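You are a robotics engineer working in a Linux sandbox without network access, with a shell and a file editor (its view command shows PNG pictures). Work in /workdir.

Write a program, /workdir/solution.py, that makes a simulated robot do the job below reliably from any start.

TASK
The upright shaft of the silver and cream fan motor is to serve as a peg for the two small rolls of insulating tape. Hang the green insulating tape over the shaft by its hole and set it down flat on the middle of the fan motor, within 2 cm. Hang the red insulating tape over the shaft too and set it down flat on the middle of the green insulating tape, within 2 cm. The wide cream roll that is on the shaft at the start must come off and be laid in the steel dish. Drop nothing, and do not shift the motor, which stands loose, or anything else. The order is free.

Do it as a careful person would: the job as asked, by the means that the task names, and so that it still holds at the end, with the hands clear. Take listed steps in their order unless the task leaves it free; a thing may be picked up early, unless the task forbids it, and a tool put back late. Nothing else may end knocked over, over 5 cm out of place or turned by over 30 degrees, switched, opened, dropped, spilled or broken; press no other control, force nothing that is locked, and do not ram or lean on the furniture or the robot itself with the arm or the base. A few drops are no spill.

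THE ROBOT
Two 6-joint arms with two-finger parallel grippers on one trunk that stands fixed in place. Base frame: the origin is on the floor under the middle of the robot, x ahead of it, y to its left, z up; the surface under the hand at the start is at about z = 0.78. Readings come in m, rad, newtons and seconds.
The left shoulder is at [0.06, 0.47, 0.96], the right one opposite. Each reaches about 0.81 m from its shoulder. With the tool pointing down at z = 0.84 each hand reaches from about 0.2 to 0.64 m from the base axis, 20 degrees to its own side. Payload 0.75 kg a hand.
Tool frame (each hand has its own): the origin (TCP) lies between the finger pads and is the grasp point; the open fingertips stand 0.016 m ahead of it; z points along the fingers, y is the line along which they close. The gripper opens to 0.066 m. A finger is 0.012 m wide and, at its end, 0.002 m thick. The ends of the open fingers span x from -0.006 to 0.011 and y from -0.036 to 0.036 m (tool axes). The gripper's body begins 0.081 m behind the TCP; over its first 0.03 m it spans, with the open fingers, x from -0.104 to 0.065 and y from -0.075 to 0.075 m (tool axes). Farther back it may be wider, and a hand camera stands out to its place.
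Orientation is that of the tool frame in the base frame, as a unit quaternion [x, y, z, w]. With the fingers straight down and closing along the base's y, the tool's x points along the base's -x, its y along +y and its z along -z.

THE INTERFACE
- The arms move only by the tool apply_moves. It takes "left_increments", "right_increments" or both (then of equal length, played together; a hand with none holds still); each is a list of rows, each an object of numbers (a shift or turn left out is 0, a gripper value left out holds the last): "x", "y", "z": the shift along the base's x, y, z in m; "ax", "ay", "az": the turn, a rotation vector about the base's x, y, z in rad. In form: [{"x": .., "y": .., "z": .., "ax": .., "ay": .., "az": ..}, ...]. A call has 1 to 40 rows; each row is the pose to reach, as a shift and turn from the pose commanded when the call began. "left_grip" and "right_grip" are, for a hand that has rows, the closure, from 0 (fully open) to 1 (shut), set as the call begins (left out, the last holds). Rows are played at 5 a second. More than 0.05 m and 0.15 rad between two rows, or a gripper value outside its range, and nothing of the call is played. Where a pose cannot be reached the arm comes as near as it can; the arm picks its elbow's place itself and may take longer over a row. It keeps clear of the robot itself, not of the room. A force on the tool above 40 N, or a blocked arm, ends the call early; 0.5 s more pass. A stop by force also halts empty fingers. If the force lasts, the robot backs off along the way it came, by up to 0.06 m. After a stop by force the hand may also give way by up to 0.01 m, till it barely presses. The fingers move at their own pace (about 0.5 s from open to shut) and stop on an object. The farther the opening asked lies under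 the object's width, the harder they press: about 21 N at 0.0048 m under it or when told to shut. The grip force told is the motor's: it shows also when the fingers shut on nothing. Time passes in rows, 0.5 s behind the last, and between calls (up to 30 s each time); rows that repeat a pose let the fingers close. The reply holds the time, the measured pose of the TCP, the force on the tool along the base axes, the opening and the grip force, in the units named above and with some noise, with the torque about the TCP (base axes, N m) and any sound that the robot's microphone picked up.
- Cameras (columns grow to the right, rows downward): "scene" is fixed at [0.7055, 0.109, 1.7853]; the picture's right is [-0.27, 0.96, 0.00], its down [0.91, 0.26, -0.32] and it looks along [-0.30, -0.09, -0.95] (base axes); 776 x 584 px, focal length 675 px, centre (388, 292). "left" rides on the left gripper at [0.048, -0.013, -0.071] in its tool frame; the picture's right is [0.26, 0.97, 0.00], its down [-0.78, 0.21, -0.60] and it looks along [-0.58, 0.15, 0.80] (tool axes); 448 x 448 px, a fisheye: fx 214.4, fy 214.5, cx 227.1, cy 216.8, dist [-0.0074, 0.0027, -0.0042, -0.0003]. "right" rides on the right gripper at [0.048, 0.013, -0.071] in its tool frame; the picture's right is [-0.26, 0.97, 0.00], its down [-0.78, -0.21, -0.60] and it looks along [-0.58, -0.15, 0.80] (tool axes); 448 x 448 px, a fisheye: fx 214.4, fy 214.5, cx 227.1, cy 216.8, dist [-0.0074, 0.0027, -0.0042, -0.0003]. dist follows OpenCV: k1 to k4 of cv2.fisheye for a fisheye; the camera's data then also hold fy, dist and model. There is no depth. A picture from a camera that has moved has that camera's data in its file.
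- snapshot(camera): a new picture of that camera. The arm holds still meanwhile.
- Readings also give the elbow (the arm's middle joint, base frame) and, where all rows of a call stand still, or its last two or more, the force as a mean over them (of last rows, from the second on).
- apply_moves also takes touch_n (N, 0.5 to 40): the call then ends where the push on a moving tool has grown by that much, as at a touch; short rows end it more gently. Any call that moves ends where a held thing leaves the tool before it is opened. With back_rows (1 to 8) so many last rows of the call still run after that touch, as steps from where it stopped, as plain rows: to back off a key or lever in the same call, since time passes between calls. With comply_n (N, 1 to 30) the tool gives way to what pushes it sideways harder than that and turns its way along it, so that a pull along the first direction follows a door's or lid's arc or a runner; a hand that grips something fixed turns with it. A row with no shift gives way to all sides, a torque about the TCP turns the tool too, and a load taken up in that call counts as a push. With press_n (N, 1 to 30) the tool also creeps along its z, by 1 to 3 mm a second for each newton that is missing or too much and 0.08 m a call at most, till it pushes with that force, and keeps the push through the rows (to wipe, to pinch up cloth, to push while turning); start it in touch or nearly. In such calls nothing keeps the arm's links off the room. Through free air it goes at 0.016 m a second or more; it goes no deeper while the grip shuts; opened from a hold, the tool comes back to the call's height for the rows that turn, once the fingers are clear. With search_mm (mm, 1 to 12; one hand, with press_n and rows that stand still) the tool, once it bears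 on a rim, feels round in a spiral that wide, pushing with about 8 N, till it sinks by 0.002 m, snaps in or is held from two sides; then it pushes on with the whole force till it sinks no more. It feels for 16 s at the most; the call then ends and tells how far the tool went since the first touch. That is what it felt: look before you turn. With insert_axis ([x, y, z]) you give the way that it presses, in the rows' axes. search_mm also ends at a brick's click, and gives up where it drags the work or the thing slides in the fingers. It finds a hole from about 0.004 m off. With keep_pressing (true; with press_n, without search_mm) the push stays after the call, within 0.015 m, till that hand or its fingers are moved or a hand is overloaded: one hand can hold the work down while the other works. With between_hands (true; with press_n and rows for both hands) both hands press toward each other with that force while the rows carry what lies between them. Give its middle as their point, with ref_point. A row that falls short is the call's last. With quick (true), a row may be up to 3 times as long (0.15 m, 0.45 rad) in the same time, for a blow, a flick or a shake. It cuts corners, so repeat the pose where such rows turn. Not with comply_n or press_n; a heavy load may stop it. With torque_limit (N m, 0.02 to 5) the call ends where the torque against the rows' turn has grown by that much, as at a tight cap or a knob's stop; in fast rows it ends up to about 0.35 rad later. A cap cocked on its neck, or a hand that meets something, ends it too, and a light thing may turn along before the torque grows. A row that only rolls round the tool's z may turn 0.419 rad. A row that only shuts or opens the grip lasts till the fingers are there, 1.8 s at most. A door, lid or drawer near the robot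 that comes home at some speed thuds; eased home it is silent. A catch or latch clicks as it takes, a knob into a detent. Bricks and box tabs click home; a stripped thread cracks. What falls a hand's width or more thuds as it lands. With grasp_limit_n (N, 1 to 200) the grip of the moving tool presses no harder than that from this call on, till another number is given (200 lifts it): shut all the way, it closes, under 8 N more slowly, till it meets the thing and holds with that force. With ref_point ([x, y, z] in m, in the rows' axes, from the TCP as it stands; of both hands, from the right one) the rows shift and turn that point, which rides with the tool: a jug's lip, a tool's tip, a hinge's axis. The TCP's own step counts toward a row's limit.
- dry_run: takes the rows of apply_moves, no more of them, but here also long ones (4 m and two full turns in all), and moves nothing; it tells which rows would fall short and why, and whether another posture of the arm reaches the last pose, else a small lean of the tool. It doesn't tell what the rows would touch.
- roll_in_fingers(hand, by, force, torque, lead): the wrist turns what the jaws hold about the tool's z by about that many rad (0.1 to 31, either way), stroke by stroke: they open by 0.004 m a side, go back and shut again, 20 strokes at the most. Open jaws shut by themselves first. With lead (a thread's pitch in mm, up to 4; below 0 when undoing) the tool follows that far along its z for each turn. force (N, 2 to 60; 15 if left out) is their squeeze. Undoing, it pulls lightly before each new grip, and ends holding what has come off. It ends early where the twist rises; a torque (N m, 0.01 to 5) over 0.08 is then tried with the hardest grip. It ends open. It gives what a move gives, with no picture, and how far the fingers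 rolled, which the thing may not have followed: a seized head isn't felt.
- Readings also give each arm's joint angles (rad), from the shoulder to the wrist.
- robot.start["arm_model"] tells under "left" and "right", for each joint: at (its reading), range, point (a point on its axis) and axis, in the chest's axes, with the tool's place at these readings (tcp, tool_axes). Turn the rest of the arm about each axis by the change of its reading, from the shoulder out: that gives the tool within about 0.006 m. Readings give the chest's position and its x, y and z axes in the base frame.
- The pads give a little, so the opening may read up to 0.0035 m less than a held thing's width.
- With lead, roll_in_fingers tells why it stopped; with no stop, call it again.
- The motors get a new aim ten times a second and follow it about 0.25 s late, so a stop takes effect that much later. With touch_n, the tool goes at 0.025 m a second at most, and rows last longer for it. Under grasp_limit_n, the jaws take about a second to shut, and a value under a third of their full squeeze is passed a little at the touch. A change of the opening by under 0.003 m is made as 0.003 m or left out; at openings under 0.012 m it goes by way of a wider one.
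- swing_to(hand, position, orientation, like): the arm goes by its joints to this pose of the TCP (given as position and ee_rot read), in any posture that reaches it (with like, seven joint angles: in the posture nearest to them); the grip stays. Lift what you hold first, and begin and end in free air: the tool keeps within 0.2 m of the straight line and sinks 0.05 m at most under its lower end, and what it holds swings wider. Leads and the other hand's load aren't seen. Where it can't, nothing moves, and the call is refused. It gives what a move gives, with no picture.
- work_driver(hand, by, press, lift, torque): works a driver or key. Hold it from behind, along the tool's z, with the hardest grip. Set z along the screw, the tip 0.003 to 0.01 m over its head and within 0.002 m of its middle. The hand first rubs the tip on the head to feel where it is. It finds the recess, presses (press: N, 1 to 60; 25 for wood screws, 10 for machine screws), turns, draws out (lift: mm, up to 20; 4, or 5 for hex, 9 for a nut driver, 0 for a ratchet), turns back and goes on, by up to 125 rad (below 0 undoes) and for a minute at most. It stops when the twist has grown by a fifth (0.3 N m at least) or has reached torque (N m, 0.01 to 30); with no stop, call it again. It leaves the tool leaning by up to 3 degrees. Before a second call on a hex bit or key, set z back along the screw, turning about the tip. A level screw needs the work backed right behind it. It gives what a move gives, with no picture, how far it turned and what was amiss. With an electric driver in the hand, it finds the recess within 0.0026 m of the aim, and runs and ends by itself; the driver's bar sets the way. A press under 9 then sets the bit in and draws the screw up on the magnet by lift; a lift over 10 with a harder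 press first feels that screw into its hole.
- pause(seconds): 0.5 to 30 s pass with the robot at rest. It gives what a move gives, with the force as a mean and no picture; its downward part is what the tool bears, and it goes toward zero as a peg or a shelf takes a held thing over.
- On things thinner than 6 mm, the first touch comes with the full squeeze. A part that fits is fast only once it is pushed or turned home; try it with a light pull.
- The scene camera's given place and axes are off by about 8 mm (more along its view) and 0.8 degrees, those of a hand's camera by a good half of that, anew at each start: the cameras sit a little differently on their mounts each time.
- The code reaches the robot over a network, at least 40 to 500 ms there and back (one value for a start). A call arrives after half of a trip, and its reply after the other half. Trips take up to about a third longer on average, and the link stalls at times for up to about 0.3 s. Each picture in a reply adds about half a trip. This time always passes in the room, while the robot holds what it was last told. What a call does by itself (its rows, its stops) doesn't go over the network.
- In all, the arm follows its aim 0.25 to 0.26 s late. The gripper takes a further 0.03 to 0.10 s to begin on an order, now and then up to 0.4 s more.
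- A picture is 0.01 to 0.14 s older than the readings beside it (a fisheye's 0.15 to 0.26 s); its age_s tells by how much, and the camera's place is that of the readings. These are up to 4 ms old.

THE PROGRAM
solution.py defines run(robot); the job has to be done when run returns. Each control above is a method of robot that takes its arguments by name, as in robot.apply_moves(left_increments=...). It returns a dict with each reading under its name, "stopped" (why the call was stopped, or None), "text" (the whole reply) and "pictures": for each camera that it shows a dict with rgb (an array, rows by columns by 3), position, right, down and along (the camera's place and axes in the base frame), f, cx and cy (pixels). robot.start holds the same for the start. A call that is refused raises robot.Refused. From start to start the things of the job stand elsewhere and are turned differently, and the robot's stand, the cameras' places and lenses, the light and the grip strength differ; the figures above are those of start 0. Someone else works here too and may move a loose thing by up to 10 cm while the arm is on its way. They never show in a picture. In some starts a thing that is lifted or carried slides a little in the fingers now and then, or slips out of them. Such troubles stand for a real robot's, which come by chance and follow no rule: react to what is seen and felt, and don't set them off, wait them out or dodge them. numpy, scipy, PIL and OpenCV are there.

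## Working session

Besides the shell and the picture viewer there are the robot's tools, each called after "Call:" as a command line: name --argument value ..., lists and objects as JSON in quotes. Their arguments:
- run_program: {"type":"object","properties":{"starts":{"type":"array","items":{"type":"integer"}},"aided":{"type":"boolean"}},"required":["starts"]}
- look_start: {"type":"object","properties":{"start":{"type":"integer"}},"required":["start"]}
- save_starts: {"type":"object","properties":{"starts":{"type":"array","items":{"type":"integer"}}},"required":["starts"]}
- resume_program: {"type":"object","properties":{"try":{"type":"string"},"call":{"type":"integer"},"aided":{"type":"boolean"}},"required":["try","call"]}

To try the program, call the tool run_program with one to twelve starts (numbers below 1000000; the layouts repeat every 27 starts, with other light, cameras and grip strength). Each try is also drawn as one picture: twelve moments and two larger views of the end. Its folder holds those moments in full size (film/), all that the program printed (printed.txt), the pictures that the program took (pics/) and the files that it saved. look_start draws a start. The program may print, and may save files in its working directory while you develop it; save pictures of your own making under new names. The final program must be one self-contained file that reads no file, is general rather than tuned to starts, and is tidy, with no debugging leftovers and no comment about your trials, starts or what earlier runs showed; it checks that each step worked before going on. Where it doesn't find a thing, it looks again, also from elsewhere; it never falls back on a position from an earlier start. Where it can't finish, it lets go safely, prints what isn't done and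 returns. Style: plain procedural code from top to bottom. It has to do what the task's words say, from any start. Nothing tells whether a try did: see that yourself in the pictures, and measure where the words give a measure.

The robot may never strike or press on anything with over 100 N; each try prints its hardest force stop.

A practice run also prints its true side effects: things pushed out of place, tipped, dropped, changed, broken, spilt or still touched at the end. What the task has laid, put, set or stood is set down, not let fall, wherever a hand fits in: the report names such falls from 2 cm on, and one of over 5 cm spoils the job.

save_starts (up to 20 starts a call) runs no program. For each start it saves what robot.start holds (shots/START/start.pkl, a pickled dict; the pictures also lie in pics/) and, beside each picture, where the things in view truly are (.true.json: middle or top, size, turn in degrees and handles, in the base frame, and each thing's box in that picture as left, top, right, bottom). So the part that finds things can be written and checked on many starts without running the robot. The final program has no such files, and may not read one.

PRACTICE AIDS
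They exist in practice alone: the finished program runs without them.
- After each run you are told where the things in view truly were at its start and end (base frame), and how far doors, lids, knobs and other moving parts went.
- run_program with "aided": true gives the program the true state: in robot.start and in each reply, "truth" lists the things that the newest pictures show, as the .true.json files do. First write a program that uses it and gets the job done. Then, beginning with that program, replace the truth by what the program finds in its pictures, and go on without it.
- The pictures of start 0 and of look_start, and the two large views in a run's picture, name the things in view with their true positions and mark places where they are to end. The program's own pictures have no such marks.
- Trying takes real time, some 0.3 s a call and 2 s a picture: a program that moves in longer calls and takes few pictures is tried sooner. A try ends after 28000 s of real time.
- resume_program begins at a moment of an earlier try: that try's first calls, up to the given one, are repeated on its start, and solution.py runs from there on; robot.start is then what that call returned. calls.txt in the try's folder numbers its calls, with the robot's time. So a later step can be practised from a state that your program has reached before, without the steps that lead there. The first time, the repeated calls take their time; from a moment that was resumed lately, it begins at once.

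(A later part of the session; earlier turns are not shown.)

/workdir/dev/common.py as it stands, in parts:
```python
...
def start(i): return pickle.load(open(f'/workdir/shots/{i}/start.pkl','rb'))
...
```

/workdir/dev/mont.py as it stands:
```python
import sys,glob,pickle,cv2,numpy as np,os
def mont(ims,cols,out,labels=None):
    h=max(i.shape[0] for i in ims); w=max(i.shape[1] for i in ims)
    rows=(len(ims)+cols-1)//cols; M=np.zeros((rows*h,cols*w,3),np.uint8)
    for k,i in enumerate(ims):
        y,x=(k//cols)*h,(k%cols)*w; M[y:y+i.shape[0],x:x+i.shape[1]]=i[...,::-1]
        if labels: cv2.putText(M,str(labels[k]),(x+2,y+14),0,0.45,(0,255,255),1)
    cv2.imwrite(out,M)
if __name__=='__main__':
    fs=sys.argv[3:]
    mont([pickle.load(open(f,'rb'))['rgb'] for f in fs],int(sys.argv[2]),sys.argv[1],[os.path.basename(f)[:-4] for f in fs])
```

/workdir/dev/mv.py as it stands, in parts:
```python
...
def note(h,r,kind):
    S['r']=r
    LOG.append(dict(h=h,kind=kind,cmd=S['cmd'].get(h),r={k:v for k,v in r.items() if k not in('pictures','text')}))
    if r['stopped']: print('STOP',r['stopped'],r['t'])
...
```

View /tmp/a.png

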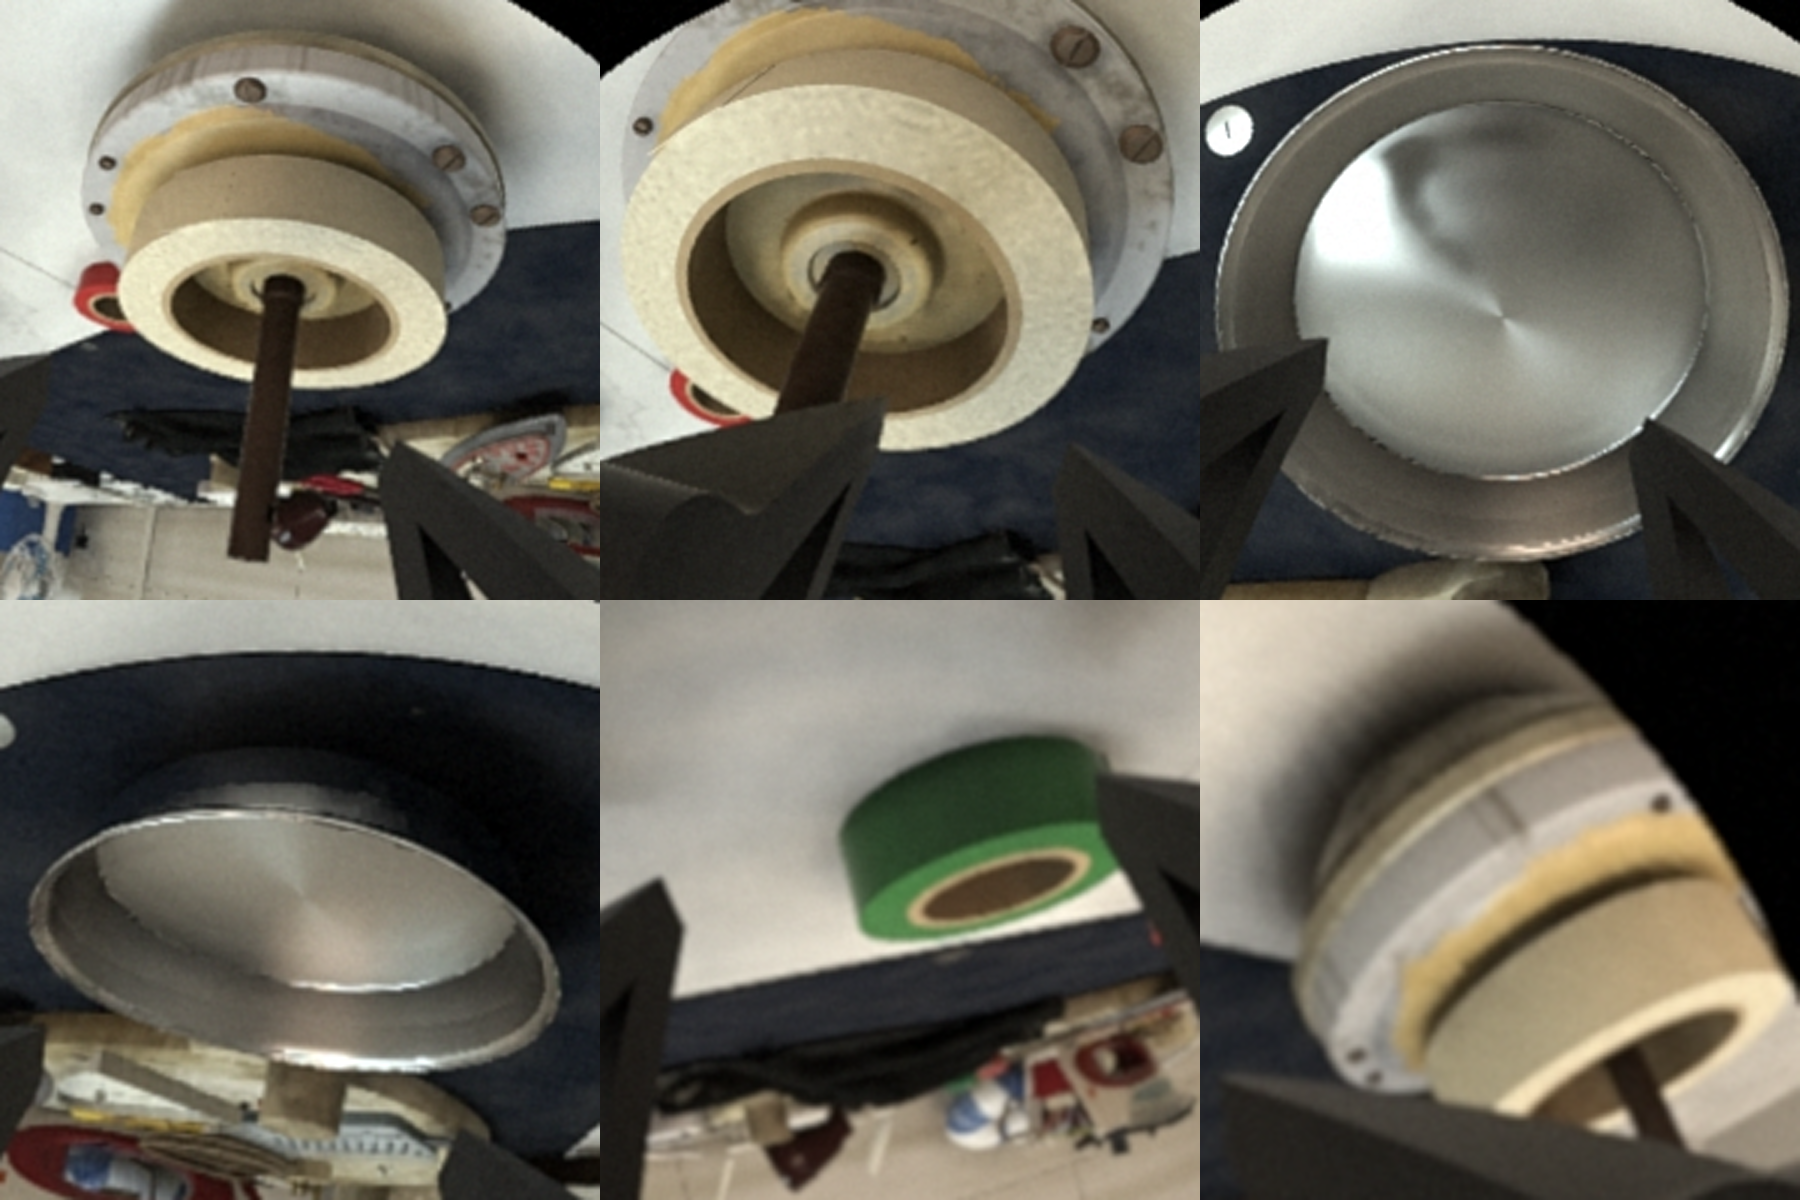

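```bash
cd /workdir; cat > dev/vis.py <<'EOF'
import cv2
import numpy as np
from scipy.spatial.transform import Rotation as Rot
UP=np.array([0.,0.,1.])
def unit(v): return v/np.linalg.norm(v,axis=-1,keepdims=True)
def turn(v): return Rot.from_rotvec(v).as_matrix()
def turn_onto(a,b):
    c=np.cross(a,b); s=np.linalg.norm(c)
    return turn(c/s*np.arctan2(s,a@b)) if s>1e-9 else np.eye(3)
def project(view,X):
    X=(X-view['eye'])@view['axes']
    if 'dist' in view:
        r=np.hypot(X[...,0],X[...,1]); th=np.arctan2(r,X[...,2]); k=view['dist']; t2=th*th
        s=th*(1+t2*(k[0]+t2*(k[1]+t2*(k[2]+t2*k[3]))))/np.maximum(r,1e-9)
    else: s=1/np.maximum(X[...,2],1e-3)
    return np.stack([view['cx']+view['f']*s*X[...,0],view['cy']+view.get('fy',view['f'])*s*X[...,1]],-1)-0.5
LIGHT,GREEN,RED,ANY=range(4)
def make_view(p):
    v={k:p[k] for k in('f','fy','cx','cy','dist','rgb') if k in p}
    v['eye']=np.array(p['position'],float); v['axes']=Rot.from_matrix(np.array([p['right'],p['down'],p['along']],float).T).as_matrix()
    rgb=cv2.GaussianBlur(p['rgb'].astype(np.float32),(0,0),0.7)
    v['smooth']=rgb
    return v
def sample(img,uv):
    sh=uv.shape[:-1]; m=uv.reshape(-1,uv.shape[-2],2).astype(np.float32)
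    return cv2.remap(img,m,None,cv2.INTER_LINEAR,borderMode=cv2.BORDER_REPLICATE).reshape(sh+img.shape[2:])
MIX=np.array([[.33,.34,.33],[-1,1,0],[1,-1,0],[0,0,0]],np.float32)
def contrast(step,kind):
    """step: colour inside minus colour outside (...,n,3); kind (n,): channel, sign"""
    ch=np.abs(kind)-1
    lin=np.einsum('...nc,nc->...n',step,MIX[ch]*np.sign(kind)[:,None].astype(np.float32))
    anyv=np.sqrt(step.mean(-1)**2+(step[...,0]-step[...,1])**2+(step[...,1]-step[...,2])**2)
    return np.where(ch==3,anyv,lin)
L,G,R_,A=1,2,3,4
# edge: (r,z,wall sign,face sign, kind on silhouette, kind on crease); side: (r,z0,z1,kind); solid: (r_in,r_out,z0,z1)
def tape(k): return dict(rings=[(0.031,0.0,1,-1,k,0),(0.031,0.019,1,1,k,L),(0.0187,0.019,0,1,-k,-k)],sides=[(0.031,0.002,0.017,k)],solids=[(0.016,0.031,0,0.019)])
ROLL=dict(rings=[(0.056,0.025,1,1,A,L),(0.038,0.025,-1,1,-L,-L)],sides=[],solids=[(0.038,0.056,0,0.025)])
def outline(shape,eye,n=72):
    a=np.arange(n)*2*np.pi/n; e=np.stack([np.cos(a),np.sin(a),0*a],-1); t=np.cross(UP,e)
    P,T,O,K,I=[],[],[],[],[]
    for i,(r,z,wall,face,sil,crease) in enumerate(shape['rings']):
        p=e*r+z*UP; w=np.sum((eye-p)*e,-1)*wall>0; f=(eye[2]-z)*face>0
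        k=np.where(w&f,crease,np.where(w|f,sil,0))
        P.append(p);T.append(t);O.append(e);K.append(k);I.append(0*k+i)
    for i,(r,z0,z1,k) in enumerate(shape['sides']):
        d=np.hypot(*eye[:2])
        if d<r*1.2: continue
        zs=np.linspace(z0,z1,max(3,int((z1-z0)/0.003)))
        for s in(-1,1):
            b=np.arctan2(eye[1],eye[0])+s*np.arccos(r/d); o=np.array([np.cos(b),np.sin(b),0])
            P.append(o*r+zs[:,None]*UP);T.append(np.tile(UP,(len(zs),1)));O.append(np.tile(o,(len(zs),1)));K.append(np.full(len(zs),k));I.append(np.full(len(zs),100+i))
    P,T,O,K,I=map(np.concatenate,(P,T,O,K,I))
    ok=(K!=0)&~blocked(P,eye,shape['solids'],-0.0005)
    return P[ok],T[ok],O[ok],K[ok],I[ok]
def blocked(P,eye,solids,grow):
    d=eye-P; X=P[:,None]+unit(d)[:,None]*np.arange(0.001,0.16,0.001)[None,:,None]
    r=np.hypot(X[...,0],X[...,1]); z=X[...,2]; hit=np.zeros(len(P),bool)
    for a,b,z0,z1 in solids: hit|=((r>a-grow)&(r<b+grow)&(z>z0-grow)&(z<z1+grow)).any(1)
    return hit
def normals(view,P,T,O):
    uv=project(view,P); t=unit(project(view,P+1e-4*T)-uv); n=np.stack([t[...,1],-t[...,0]],-1)
    return uv,n*np.sign(np.sum(n*(project(view,P+1e-4*O)-uv),-1))[...,None]
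def in_picture(view,uv):
    h,w=view['rgb'].shape[:2]; ok=(uv[...,0]>3)&(uv[...,0]<w-4)&(uv[...,1]>3)&(uv[...,1]<h-4)
    if 'dist' in view: ok&=np.hypot(uv[...,0]-view['cx'],uv[...,1]-view['cy'])<0.5*w
    return ok
def find_edges(view,uv,n,K,w):
    s=np.arange(-w-1,w+1.01,0.5)
    col=sample(view['smooth'],uv[None]+s[:,None,None]*n[None])
    c=contrast(col[:-4]-col[4:],K); s=s[2:-2]
    peak=np.zeros_like(c,bool); peak[1:-1]=(c[1:-1]>=c[:-2])&(c[1:-1]>c[2:])
    val=np.where(peak,np.sqrt(np.maximum(c,0)),0)*np.exp(-0.5*(s[:,None]/w)**2)
    j=np.clip(val.argmax(0),1,len(s)-2); i=np.arange(len(uv))
    a,b,d=c[j-1,i],c[j,i],c[j+1,i]
    off=s[j]+0.25*(a-d)/np.minimum(a-2*b+d,-1e-6)
    good=val[j,i]>0
    return np.where(good,off,0),np.where(good,b,0)
def fit(view,shape,c,R,sig_t=0.03,sig_r=0.1,widths=(8,6,4,3,2,2),hide=None):
    c0,R0=c.copy(),R.copy(); prior=1/np.r_[np.ones(3)*sig_t,np.ones(3)*sig_r]
    for w in widths:
        P,T,O,K,I=outline(shape,(view['eye']-c)@R) if 'rings' in shape else shape['fixed']
        P,T,O=P@R.T,T@R.T,O@R.T
        uv,n=normals(view,P+c,T,O); ok=in_picture(view,uv)
        if hide is not None: ok&=~hide(P+c)
        if ok.sum()<12: return None
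        P,uv,n,K,I=P[ok],uv[ok],n[ok],K[ok],I[ok]
        off,st=find_edges(view,uv,n,K,w)
        Jt=np.stack([np.sum((project(view,P+c+1e-5*e)-uv)*n,-1)/1e-5 for e in np.eye(3)],-1)
        J=np.hstack([Jt,np.cross(P,Jt)]); x0=np.r_[c-c0,Rot.from_matrix(R@R0.T).as_rotvec()]
        x=np.zeros(6); base=np.clip((st-3)/12,0,1)
        for k in(w,w/2,w/3,w/4):
            res=off-J@x; wt=base/(1+(res/k)**2)**2
            H=J.T@(J*wt[:,None])+np.diag(prior**2)
            x=np.linalg.solve(H,J.T@(wt*off)-prior**2*x0)
        c=c+x[:3]; R=turn(x[3:])@R
    res=off-J@x
    return dict(c=c,R=R,n=R[:,2],score=float(np.mean(base*(np.abs(res)<1.0))),count=len(res),uv=uv+n*off[:,None],nrm=n,res=res,good=(base>0.3)&(np.abs(res)<1),I=I,P=P+c,cov=np.linalg.inv(H),muv=uv+n*(J@x)[:,None])
def search(view,shape,c,R,offsets,blur=2.0,top=6,hide=None,apart=0.008):
    P,T,O,K,I=outline(shape,(view['eye']-c)@R,36); P,T,O=P@R.T+c,T@R.T,O@R.T
    _,n=normals(view,P,T,O); img=cv2.GaussianBlur(view['smooth'],(0,0),blur); sc=[]
    for part in np.array_split(offsets,1+len(offsets)//4000):
        uv=project(view,P[None]+part[:,None])
        v=contrast(sample(img,uv-n*blur)-sample(img,uv+n*blur),K)
        v=np.where(K==A,v-np.sqrt(np.sum((sample(img,uv-n[:,::-1]*[1,-1]*blur)-sample(img,uv+n[:,::-1]*[1,-1]*blur))**2,-1)/3),v)
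        sc.append(np.mean(np.tanh(v/20)*in_picture(view,uv),-1))
    sc=np.concatenate(sc); out=[]
    for _ in range(top):
        j=sc.argmax(); out.append((c+offsets[j],sc[j])); sc[np.linalg.norm(offsets-offsets[j],axis=1)<apart]=-9
    return out
def sight_offsets(view,c,span=0.25,step=0.01,depths=(0.88,0.94,1,1.06,1.13)):
    d=c-view['eye']; B=turn_onto(UP,unit(d)); g=np.arange(-span,span+1e-6,step)
    a,b,k=np.meshgrid(g,g,depths); return (unit(np.stack([a,b,np.ones_like(a)],-1))*k[...,None]).reshape(-1,3)@B.T*np.linalg.norm(d)-d
def locate(view,shape,c,R,offsets,**kw):
    fits=[fit(view,shape,p,R,**kw) for p,_ in search(view,shape,c,R,offsets)]
    fits=[f for f in fits if f]
    return max(fits,key=lambda f:f['score']*min(1,f['count']/80)) if fits else None
def draw(view,fits,s=2):
    im=cv2.resize(view['rgb'],None,fx=s,fy=s,interpolation=cv2.INTER_CUBIC)
    for f in fits:
        if f is None: continue
        for u,g in zip(f['muv'],f['good']): cv2.circle(im,tuple(np.round(((u+0.5)*s-0.5)*16).astype(int).tolist()),16,(0,255,255) if g else (255,0,255),-1,cv2.LINE_AA,4)
    return im
EOF
cat > /tmp/t.py <<'EOF'
import sys,glob; sys.path.insert(0,'/workdir/dev')
import pickle
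from vis import *
from mont import mont
np.set_printoptions(precision=1,suppress=True,linewidth=200)
DISH=dict(rings=[(0.074,0.042,1,1,A,A)],sides=[],solids=[])
ims=[]
for f in sorted(glob.glob('/workdir/runs/004_start0/s*.pkl')):
    p=pickle.load(open(f,'rb')); 
    if p['cam']=='scene' or 'fing' in f: continue
    v=make_view(p); k=int(f.split('/')[-1][1:3])
    if 'roll' in f: sh,c=ROLL,[0.45,0.05,0.852]
    elif 'dish' in f: sh,c=DISH,[0.621,0.303,0.782]
    elif k<15: sh,c=tape(G),[0.425,-0.264,0.78]
    else: sh,c=tape(R_),[0.5,-0.122,0.78]
    c=np.array(c); r=locate(v,sh,c,np.eye(3),sight_offsets(v,c))
    E=turn_onto(r['n'],UP); tcp=np.array(p['reading'][p['cam']+'_position'])
    print(f[-22:],'%.2f'%r['score'],r['count'],'dc',(r['c']-c)*1000,'tilt',np.degrees(Rot.from_matrix(E).as_rotvec()),'lev dc',(E@(r['c']-tcp)+tcp-c)*1000,'sd',np.sqrt(np.diag(r['cov']))[:5]*[1e3,1e3,1e3,57,57],[np.round(np.median(r['res'][r['I']==i]),2).item() for i in np.unique(r['I'])])
    ims.append(draw(v,[r])[:480,150:750])
mont(ims[:9],3,'/tmp/a.png');mont(ims[9:],4,'/tmp/b.png')
EOF
time python3 /tmp/t.py
```

```text
art0/s01_left_dish.pkl 0.99 72 dc [-23.    7.3  -9.2] tilt [-0.1 -6.   0. ] lev dc [-3.5  7.1 -7.6] sd [0.5 0.3 0.7 0.9 0.7] [-0.02]
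art0/s02_left_dish.pkl 0.96 62 dc [-13.3   6.7  -7.2] tilt [ 0.1 -6.3  0. ] lev dc [-1.6  6.9 -7.8] sd [0.2 0.2 0.3 0.7 0.5] [-0.02]
art0/s03_left_dish.pkl 0.84 72 dc [-7.9  5.2  0.3] tilt [-0.2 -6.   0. ] lev dc [ 0.6  4.9 -0.2] sd [0.2 0.2 0.3 0.8 0.5] [-0.0]
art0/s04_left_dish.pkl 0.98 72 dc [ -8.5  12.7 -24.8] tilt [-0.2 -5.6  0. ] lev dc [  2.7  12.3 -17.6] sd [0.6 0.3 0.4 0.6 0.2] [0.0]
art0/s05_left_roll.pkl 0.84 144 dc [-12.2  28.7 -18.6] tilt [-2.8 -4.9  0. ] lev dc [  5.   18.9 -12.8] sd [0.6 0.4 0.9 0.8 0.7] [-0.01, 0.01]
art0/s06_left_roll.pkl 0.92 144 dc [ -9.4  24.8 -13.6] tilt [-2.9 -5.2  0. ] lev dc [  4.9  16.9 -12.2] sd [0.3 0.3 0.6 0.7 0.6] [0.06, -0.08]
art0/s07_left_roll.pkl 0.89 144 dc [  2.7  25.5 -24.5] tilt [-3.1 -5.2  0. ] lev dc [ 12.3  19.8 -16.9] sd [0.5 0.4 0.4 0.6 0.4] [0.05, -0.09]
art0/s08_left_roll.pkl 0.86 144 dc [ -2.8  19.1 -14.6] tilt [-2.4 -5.6  0. ] lev dc [  6.7  14.9 -12.4] sd [0.3 0.3 0.4 0.6 0.4] [0.06, -0.1]
art0/s09_left_roll.pkl 0.85 144 dc [ -1.3  17.4 -11. ] tilt [-2.5 -5.5  0. ] lev dc [  5.9  14.  -11.4] sd [0.2 0.2 0.2 0.6 0.4] [0.1, -0.1]
rt0/s11_right_tape.pkl 0.48 186 dc [11.8 15.5 -6.4] tilt [ 8.8 -6.5  0. ] lev dc [26.  34.8  8.7] sd [1.5 0.8 1.4 1.2 1.4] [-0.03, 0.08, -0.03, 0.14]
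rt0/s12_right_tape.pkl 0.44 185 dc [-10.2  18.8   1.2] tilt [2.3 4.3 0. ] lev dc [-15.4  21.6   0.2] sd [0.7 0.5 0.4 0.6 0.5] [-0.33, 0.02, 0.02, 0.25]
rt0/s13_right_tape.pkl 0.50 185 dc [-3.5 24.  -0.4] tilt [-0.7  4.2  0. ] lev dc [-6.6 23.5 -4.1] sd [1.2 0.7 0.3 0.6 0.5] [0.2, -0.08, 0.14, -0.7]
rt0/s14_right_tape.pkl 0.41 184 dc [-6.3 11.1  1. ] tilt [2.2 4.1 0. ] lev dc [-11.4  13.9   0.5] sd [0.5 0.3 0.4 0.7 0.6] [-0.28, 0.02, -0.01, 0.03]
rt0/s15_right_tape.pkl 0.50 184 dc [-2.8  8.5  1.2] tilt [2.7 6.5 0. ] lev dc [-17.5  14.6  -0.1] sd [0.6 0.5 0.7 1.3 1. ] [-0.09, 0.01, 0.06, -0.2]
rt0/s16_right_tape.pkl 0.61 185 dc [-13.1  17.7   1.4] tilt [1.5 5.5 0. ] lev dc [-19.7  19.5  -0.1] sd [0.5 0.5 0.3 0.7 0.6] [-0.05, -0.01, 0.01, -0.2]
rt0/s17_right_tape.pkl 0.66 185 dc [-16.   18.    1.3] tilt [1.4 5.2 0. ] lev dc [-19.7  19.    0.4] sd [0.5 0.4 0.2 0.6 0.3] [-0.24, 0.05, 0.04, 0.3]
rt0/s18_right_tape.pkl 0.50 183 dc [-7.3 12.1  0.9] tilt [-1.5  8.5  0. ] lev dc [-18.   10.1  -2.5] sd [0.5 0.4 0.5 1.3 1. ] [-0.16, -0.15, 0.08, -0.36]
real	0m15.475s
user	0m15.272s
sys	0m1.139s
```

View /tmp/a.png

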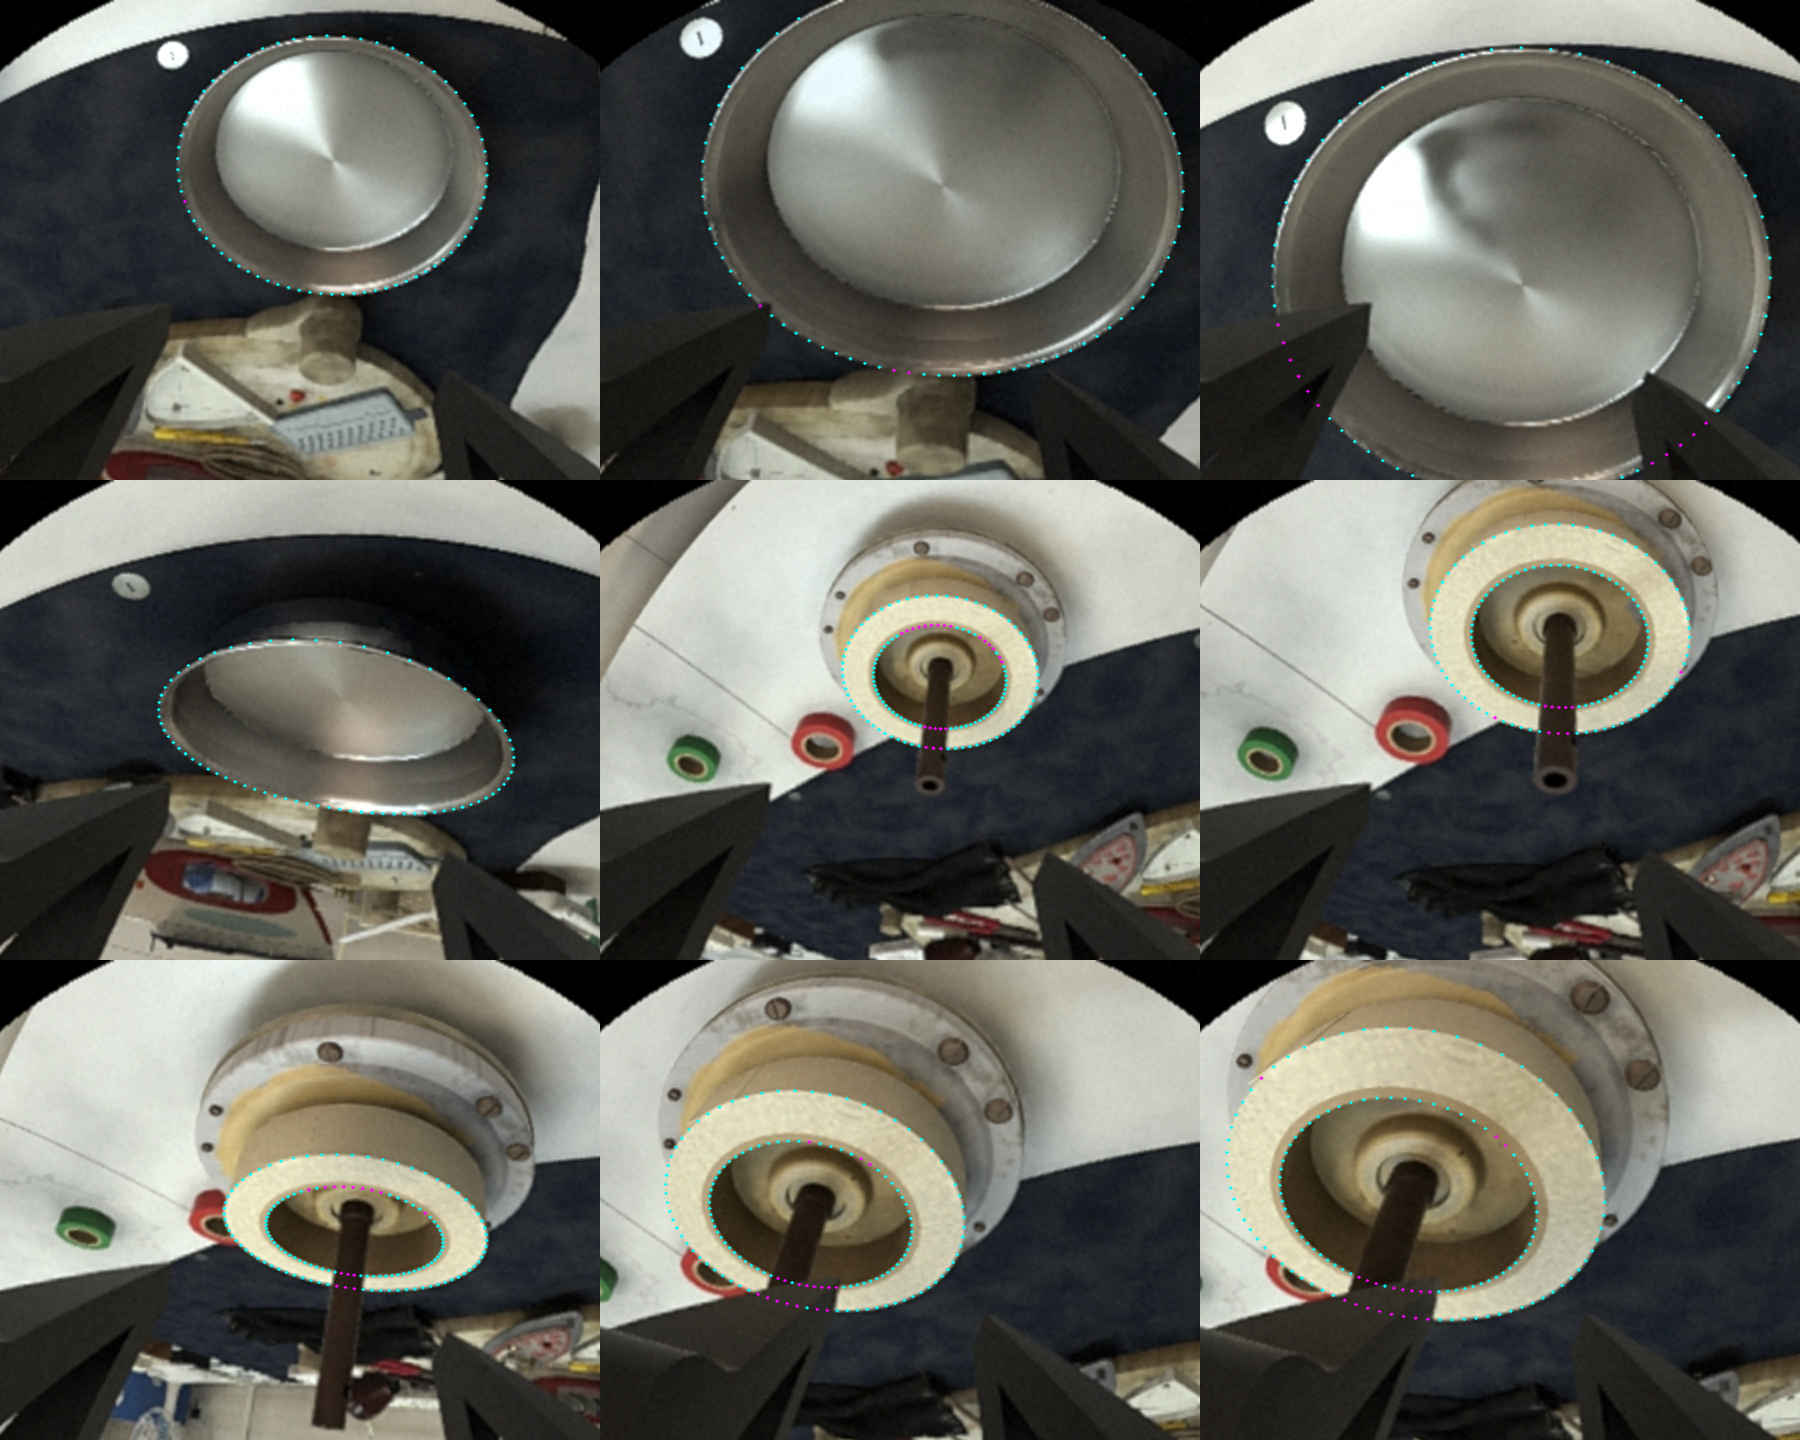

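```bash
cd /workdir; cat > /tmp/t.py <<'EOF'
import sys,glob; sys.path.insert(0,'/workdir/dev')
import pickle
from vis import *
from mont import mont
np.set_printoptions(precision=1,suppress=True,linewidth=200)
ims=[]
data=[]
for f in sorted(glob.glob('/workdir/runs/004_start0/s*tape.pkl')):
    p=pickle.load(open(f,'rb')); v=make_view(p); k=int(f.split('/')[-1][1:3])
    K,c=(G,[0.425,-0.264,0.78]) if k<15 else (R_,[0.5,-0.122,0.78])
    sh=tape(K); sh['rings']=sh['rings'][:2]
    c=np.array(c); r=locate(v,sh,c,np.eye(3),sight_offsets(v,c))
    E=turn_onto(r['n'],UP); tcp=np.array(p['reading'][p['cam']+'_position'])
    print(f[-22:],'%.2f'%r['score'],r['count'],'dc',(r['c']-c)*1000,'tilt',np.degrees(Rot.from_matrix(E).as_rotvec()),'lev dc',(E@(r['c']-tcp)+tcp-c)*1000,'sd',np.sqrt(np.diag(r['cov']))[:5]*[1e3,1e3,1e3,57,57],[np.round(np.median(r['res'][r['I']==i]),2).item() for i in np.unique(r['I'])])
    a=np.linspace(0,2*np.pi,90); rr=np.arange(0.012,0.034,0.0001)
    X=np.stack([np.outer(rr,np.cos(a)),np.outer(rr,np.sin(a)),0.019+0*np.outer(rr,a)],-1)@r['R'].T+r['c']
    col=sample(v['smooth'],project(v,X)).mean(1); d=np.gradient(col,axis=0)
    print('   core out',rr[np.argmax((d@MIX[K-1])[:130])]*1000,'core in',rr[np.argmax((d[:,0])[:90])]*1000)
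    u=project(v,r['c']).astype(int); y=max(0,u[1]-60)*3;x=(u[0]-70)*3
    ims.append(draw(v,[r],3)[y:y+420,x:x+420]); data.append((v,r,K))
mont(ims,4,'/tmp/b.png')
for h in(0.018,0.0185,0.019,0.0195,0.02):
    sc=[]
    for v,r,k in data:
        sh=dict(rings=[(0.031,0.0,1,-1,k,0),(0.031,h,1,1,k,L)],sides=[(0.031,0.002,0.017,k)],solids=[(0.016,0.031,0,h)])
        q=fit(v,sh,r['c'],r['R']); sc.append(np.mean(np.minimum(q['res']**2,1))**.5)
    print(h,np.round(np.array(sc)*100))
# dish floor
DISH=dict(rings=[(0.074,0.042,1,1,A,A)],sides=[],solids=[])
data=[]
for f in sorted(glob.glob('/workdir/runs/004_start0/s*dish.pkl')):
    p=pickle.load(open(f,'rb')); v=make_view(p); c=np.array([0.621,0.303,0.782]); data.append((v,locate(v,DISH,c,np.eye(3),sight_offsets(v,c))))
res=[]
for rf in np.arange(0.054,0.07,0.001):
  for zf in np.arange(0.0,0.022,0.002):
    s=0
    for v,r in data:
        P,T,O,K,I=outline(dict(rings=[(rf,zf,0,1,A,A)],sides=[],solids=[(0.071,0.074,0.02,0.042)]),(v['eye']-r['c'])@r['R'])
        uv,n=normals(v,P@r['R'].T+r['c'],T@r['R'].T,O@r['R'].T); s+=np.tanh(contrast(sample(v['smooth'],uv-n)-sample(v['smooth'],uv+n),K)/20).mean()
    res.append((round(s,2),round(rf,4),round(zf,4)))
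print([tuple(map(float,x)) for x in sorted(res)[::-1][:6]])
# shaft
data=[]
for f in sorted(glob.glob('/workdir/runs/004_start0/s*roll.pkl'))[:3]:
    p=pickle.load(open(f,'rb')); v=make_view(p); c=np.array([0.45,0.05,0.852]); r=locate(v,ROLL,c,np.eye(3),sight_offsets(v,c)); 
    e=(v['eye']-r['c'])@r['R']; d=unit(e*[1,1,0]); s=np.cross(UP,d)
    a,b=np.meshgrid(np.arange(-0.09,0.09,0.0003),np.arange(0.125,-0.09,-0.0003))
    im=sample(v['rgb'],project(v,(a[...,None]*s+b[...,None]*UP)@r['R'].T+r['c'])).copy()
    for z in np.arange(-0.08,0.125,0.01):
        y=int(round((0.125-z)/0.0003)); cv2.line(im,(0,y),(600,y),(0,255,255),1); cv2.putText(im,'%.3f'%(z+0.852),(0,y),0,0.4,(255,0,0))
    for x in(-0.08,-0.06,-0.02,-0.0065,0.0065,0.02,0.06,0.08):
        x=int(round((x+0.09)/0.0003)); cv2.line(im,(x,0),(x,800),(0,255,255),1)
    data.append(im)
mont(data,3,'/tmp/a.png')
EOF
time python3 /tmp/t.py
```

```text
rt0/s11_right_tape.pkl 0.74 112 dc [-1.3  8.1  1.3] tilt [2.5 4.6 0. ] lev dc [-11.3  13.5  -0.2] sd [0.8 0.5 0.7 0.9 0.7] [-0.51, 0.02, -0.01]
   core out 21.299999999999944 core in 16.99999999999997
rt0/s12_right_tape.pkl 0.72 113 dc [-10.2  18.8   1.2] tilt [2.3 4.3 0. ] lev dc [-15.4  21.6   0.2] sd [0.7 0.5 0.4 0.6 0.5] [-0.36, 0.02, 0.21]
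   core out 20.999999999999947 core in 16.89999999999997
rt0/s13_right_tape.pkl 0.51 113 dc [-1.7 25.9 -0. ] tilt [1.3 1.7 0. ] lev dc [-2.9 26.8 -0.2] sd [1.3 0.9 0.3 0.6 0.5] [0.06, -0.0, 0.33]
   core out 20.599999999999948 core in 16.69999999999997
rt0/s14_right_tape.pkl 0.68 112 dc [-6.3 11.1  1. ] tilt [2.3 4.1 0. ] lev dc [-11.5  14.    0.5] sd [0.5 0.3 0.4 0.8 0.6] [-0.23, 0.01, 0.02]
   core out 21.099999999999945 core in 17.29999999999997
rt0/s15_right_tape.pkl 0.77 112 dc [-2.6  8.6  0.9] tilt [2.8 6.6 0. ] lev dc [-17.6  15.   -0.4] sd [0.6 0.5 0.7 1.2 1. ] [-0.14, 0.04, -0.11]
   core out 20.699999999999946 core in 17.09999999999997
rt0/s16_right_tape.pkl 0.80 113 dc [-12.9  17.9   1.2] tilt [1.6 5.5 0. ] lev dc [-19.5  19.8  -0.3] sd [0.5 0.5 0.4 0.7 0.5] [-0.1, 0.04, -0.15]
   core out 20.899999999999945 core in 17.199999999999967
rt0/s17_right_tape.pkl 0.82 113 dc [-16.   18.1   1.2] tilt [1.3 5.2 0. ] lev dc [-19.6  19.1   0.3] sd [0.5 0.4 0.2 0.6 0.4] [-0.16, 0.04, 0.27]
   core out 20.799999999999947 core in 17.09999999999997
rt0/s18_right_tape.pkl 0.72 111 dc [-8.3 10.9  1.4] tilt [2.5 5.3 0. ] lev dc [-14.8  14.    1.3] sd [0.5 0.4 0.5 1.  0.8] [0.04, 0.05, -0.57]
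   core out 20.799999999999947 core in 17.199999999999967
0.018 [28. 28. 48. 29. 32. 38. 41. 36.]
0.0185 [33. 26. 52. 28. 33. 35. 37. 35.]
0.019 [37. 33. 48. 32. 37. 32. 40. 38.]
0.0195 [43. 44. 48. 36. 41. 40. 48. 36.]
0.02 [50. 49. 46. 47. 44. 53. 57. 37.]
[(2.880000114440918, 0.062, 0.014), (2.75, 0.061, 0.016), (2.6600000858306885, 0.061, 0.014), (2.6500000953674316, 0.06, 0.016), (2.640000104904175, 0.063, 0.012), (2.509999990463257, 0.062, 0.012)]
real	0m12.830s
user	0m13.030s
sys	0m0.670s
```

View /tmp/a.png

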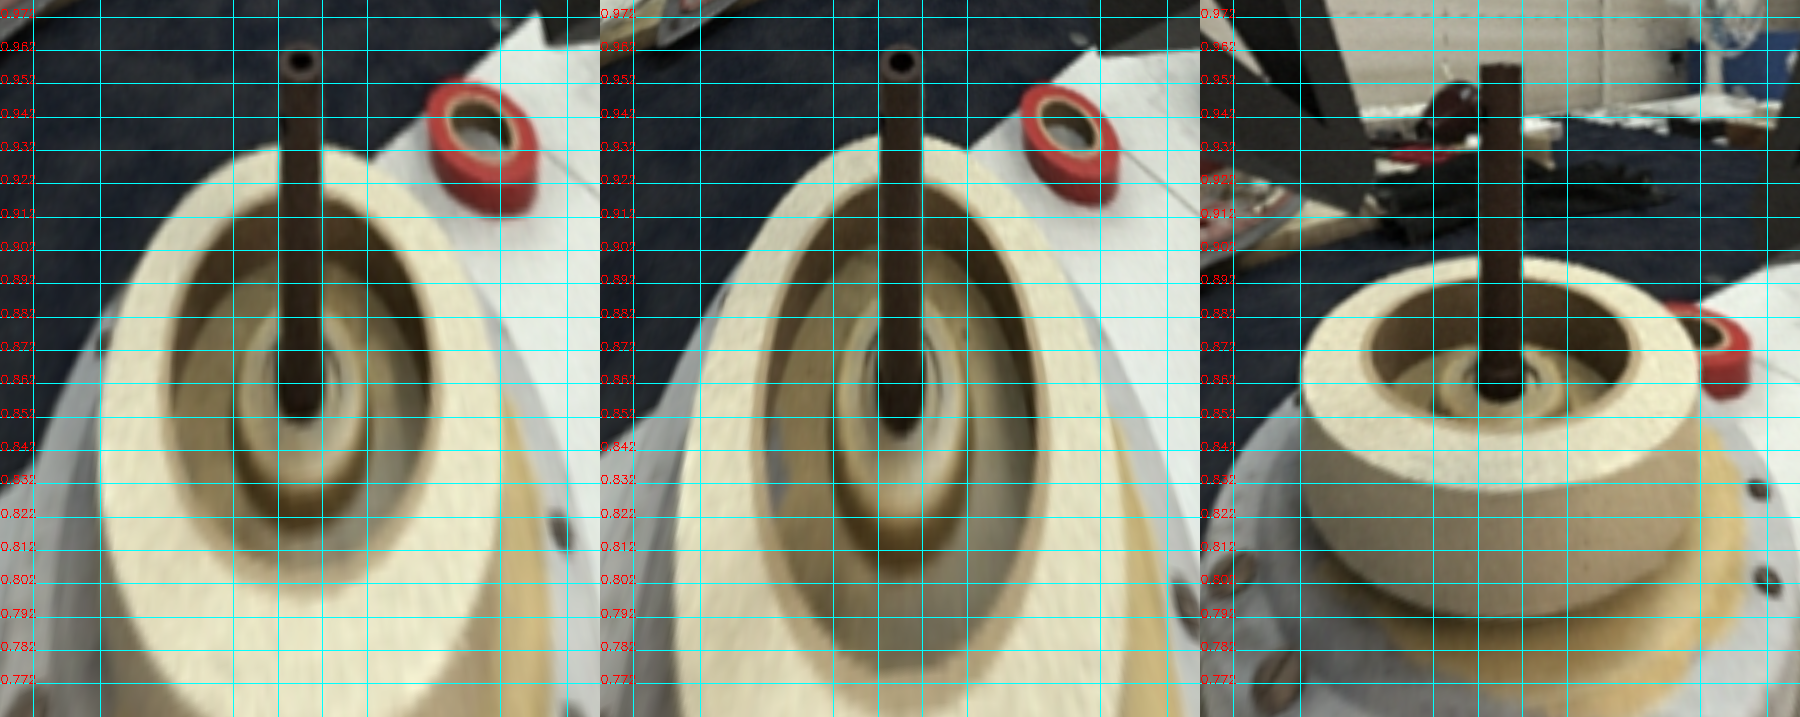

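```bash
cd /workdir; cat > /tmp/fing.py <<'EOF'
import sys,glob; sys.path.insert(0,'/workdir/dev')
import pickle
from vis import *
from mont import mont
from common import start
from scipy.optimize import least_squares
np.set_printoptions(precision=1,suppress=True,linewidth=200)
def toolview(p,r,h):
    v=make_view(p); t=np.array(r[h+'_position']); R=Rot.from_quat(r[h+'_ee_rot']).as_matrix()
    v['eye']=(v['eye']-t)@R; v['axes']=R.T@v['axes']; return v
data=[]
for i in range(27):
    s=start(i)
    for h in('left','right'): data.append((toolview(s['pictures'][h],s,h),0.066,(i,h)))
for f in sorted(glob.glob('/workdir/runs/004_start0/s*.pkl')):
    p=pickle.load(open(f,'rb'))
    if p['cam']!='scene' and ('fing' in f or 's08' in f or 's07' in f or 's12' in f): data.append((toolview(p,p['reading'],p['cam']),p['reading'][p['cam']+'_finger_gap'],(0,p['cam'])))
print('eye',[np.mean([d[0]['eye'] for d in data if d[2][1]==h],0)*1000 for h in('left','right')],[np.std([d[0]['eye'] for d in data if d[2][1]==h],0)*1000 for h in('left','right')])
for h in('left','right'): print(np.round(np.mean([d[0]['axes'] for d in data if d[2][1]==h],0),4).tolist())
V=np.array([[-6,0,14],[-28,3,-50],[-5,0,16],[5,0,16],[7,3,14],[17,17,-20]])/1000.
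OUT=np.array([[0,-1,0],[0,0,1],[0,1,0.3]]); N=[20,5,14]
def model(V,gap):
    P,T,O,I=[],[],[],[]
    for s in(-1,1):
        for k in range(3):
            a,b=V[2*k]+[0,gap/2,0],V[2*k+1]+[0,gap/2,0]; m=np.array([1,s,1]); u=np.linspace(0,1,N[k])[:,None]
            P.append((a+(b-a)*u)*m);T.append(np.tile(unit(b-a)*m,(N[k],1)));O.append(np.tile(OUT[k]*m,(N[k],1)));I.append(np.full(N[k],k+3*(s>0)))
    P,T,O,I=map(np.concatenate,(P,T,O,I)); return P,T,O,np.full(len(P),-L),I
keys=sorted(set(d[2] for d in data)); X={k:np.zeros(6) for k in keys}
for it in range(5):
    obs=[];fits=[]
    for v,gap,k in data:
        r=fit(v,dict(fixed=model(V,gap)),X[k][:3],turn(X[k][3:]),sig_t=0.004,sig_r=0.004,widths=(16,12,8,6,4,3,2) if it<3 else (4,3,2))
        fits.append(r)
        g=r['good'] if it>1 else np.abs(r['res'])<3
        if gap<0.01: g=g&(r['I']%3==2)
        if gap==0.066: X[k]=np.r_[r['c'],Rot.from_matrix(r['R']).as_rotvec()]
        obs.append((r['uv'][g],r['I'][g]))
    def res(x):
        W=x[:18].reshape(6,3); out=[(W-V0).ravel()/np.array([.003,.003,.003]*6)]
        for (v,gap,k),(uv,I) in zip(data,obs):
            c=x[18+6*keys.index(k):][:6]; R=turn(c[3:])
            xx=(uv[:,0]+.5-v['cx'])/v['f'];yy=(uv[:,1]+.5-v['cy'])/v['fy'];d=np.hypot(xx,yy);th=d.copy();q=v['dist']
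            for _ in range(4): t2=th*th; th=d/(1+t2*(q[0]+t2*(q[1]+t2*(q[2]+t2*q[3]))))
            ray=np.stack([xx/d*np.sin(th),yy/d*np.sin(th),np.cos(th)],-1)@v['axes'].T
            m=np.stack([np.ones(len(I)),np.where(I>2,1,-1),np.ones(len(I))],-1)
            a=((W[2*(I%3)]+[0,gap/2,0])*m)@R.T+c[:3]-v['eye']; b=((W[2*(I%3)+1]+[0,gap/2,0])*m)@R.T+c[:3]-v['eye']
            out.append(np.sum(unit(np.cross(a,b))*ray,-1)*214/0.5)
        C=x[18:].reshape(-1,6)
        out.append((np.cross(-C[:,3:],np.array([0.048,0,-0.071]))*0+C[:,:3]).ravel()/0.003); out.append(C[:,3:].ravel()/0.005)
        return np.concatenate(out)
    if it==0: V0=V.copy()
    x0=np.r_[V.ravel(),np.concatenate([X[k] for k in keys])]
    from scipy.sparse import lil_matrix
    n=len(res(x0)); Sp=lil_matrix((n,len(x0))); Sp[:n-6*len(keys),:18]=1; o=18
    for (v,gap,k),(uv,I) in zip(data,obs): j=18+6*keys.index(k); Sp[o:o+len(I),j:j+6]=1; o+=len(I)
    for j in range(len(keys)):
        for q in range(3): Sp[o+3*j+q,18+6*j+q]=1; Sp[o+3*len(keys)+3*j+q,21+6*j+q]=1
    s=least_squares(res,x0,jac_sparsity=Sp,x_scale=1e-3,loss='soft_l1',f_scale=2,max_nfev=30)
    V=s.x[:18].reshape(6,3); X={k:s.x[18+6*j:][:6] for j,k in enumerate(keys)}; C=s.x[18:].reshape(-1,6)
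    print(it,s.cost,n,(V*1000).tolist().__repr__()[:0],V*1000,'mean',C.mean(0)*1000,'sd',C.std(0)*1000,'score',np.mean([f['score'] for f in fits]))
print(np.array([f['score'] for f in fits])*100)
pickle.dump((V,X),open('/tmp/fing.pkl','wb'))
mont([draw(data[j][0],[fits[j]])[220:720,100:800] for j in (0,3,6,-1,-2,-3)],3,'/tmp/a.png')
EOF
time python3 /tmp/fing.py
```

```text
eye [array([ 48. , -12.9, -71.3]), array([ 48.1,  12.7, -70.7])] [array([0.7, 0.7, 0.4]), array([0.5, 0.6, 0.3])]
[[0.2556, -0.7759, -0.5768], [0.9668, 0.205, 0.1527], [-0.0002, -0.5967, 0.8025]]
[[-0.2563, -0.7757, -0.5767], [0.9666, -0.2055, -0.1532], [0.0004, -0.5967, 0.8025]]
0 7041.757362667288 4944  [[ -8.    3.8  14.7]
 [-28.5   6.1 -49.7]
 [ -5.    3.8  18.7]
 [  5.    3.8  18.6]
 [  7.9   5.2  15.1]
 [ 18.   18.4 -19.1]] mean [-0.1  0.2  0.3 -0.5 -0.  -0.1] sd [3.5 2.5 5.5 3.8 3.1 2.8] score 0.2373339205980301
1 4839.7278770668645 4972  [[ -6.9   3.9  14.4]
 [-26.1   5.8 -50.5]
 [ -5.    3.8  15.6]
 [  5.    3.8  15.7]
 [  8.3   4.   14.8]
 [ 18.4  16.6 -19.7]] mean [-0.1  0.5  0.3 -0.9 -0.2 -0.4] sd [3.7 2.8 6.3 5.1 5.6 4. ] score 0.27021359155575436
2 902.7725628698631 1860  [[ -8.    4.1  14.5]
 [-24.1   5.3 -50.8]
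 [ -4.9   3.7  15.3]
 [  5.    3.3  14.7]
 [  8.9   3.8  14.8]
 [ 18.   16.8 -19.8]] mean [-0.1  0.5  0.4  0.3 -0.4  0.6] sd [3.6 2.9 6.2 4.4 5.2 7. ] score 0.31260199919342996
3 1091.6258644170853 2418  [[ -7.6   3.8  14.4]
 [-23.3   5.1 -50.9]
 [ -5.    3.5  14.8]
 [  4.9   3.   13.8]
 [  9.3   4.1  14.9]
 [ 17.1  17.7 -19.7]] mean [-0.1  0.5  0.4  0.1 -0.5  0.6] sd [ 3.6  2.9  6.2  5.2  5.5 11.1] score 0.4277570406595866
4 1152.3431009549893 3079  [[ -7.    3.4  14.3]
 [-23.3   5.2 -50.9]
 [ -4.9   3.6  14.9]
 [  4.9   3.   13.7]
 [  9.3   4.4  15. ]
 [ 16.7  18.1 -19.6]] mean [-0.1  0.4  0.4  0.3 -0.2  0.7] sd [ 3.6  2.9  6.2  4.9  4.7 12.4] score 0.5683653349677722
[47.7 56.  56.6 49.2 58.4 58.5 64.1 66.8 55.3 54.5 67.4 65.9 61.4 61.9 54.8 56.5 62.  55.3 62.9 55.5 57.  56.3 66.1 59.  62.1 51.1 55.4 60.4 49.6 28.4 63.9 66.  67.5 65.  67.6 57.6 63.5 63.7 49.4
 40.2 31.  64.  57.8 51.7 38.3 52.7 65.4 58.3 66.1 55.4 67.6 65.5 71.9 49.3 67.7 38.  57.3 61.9 28.2 41.5]
real	0m56.374s
user	0m55.527s
sys	0m0.719s
```

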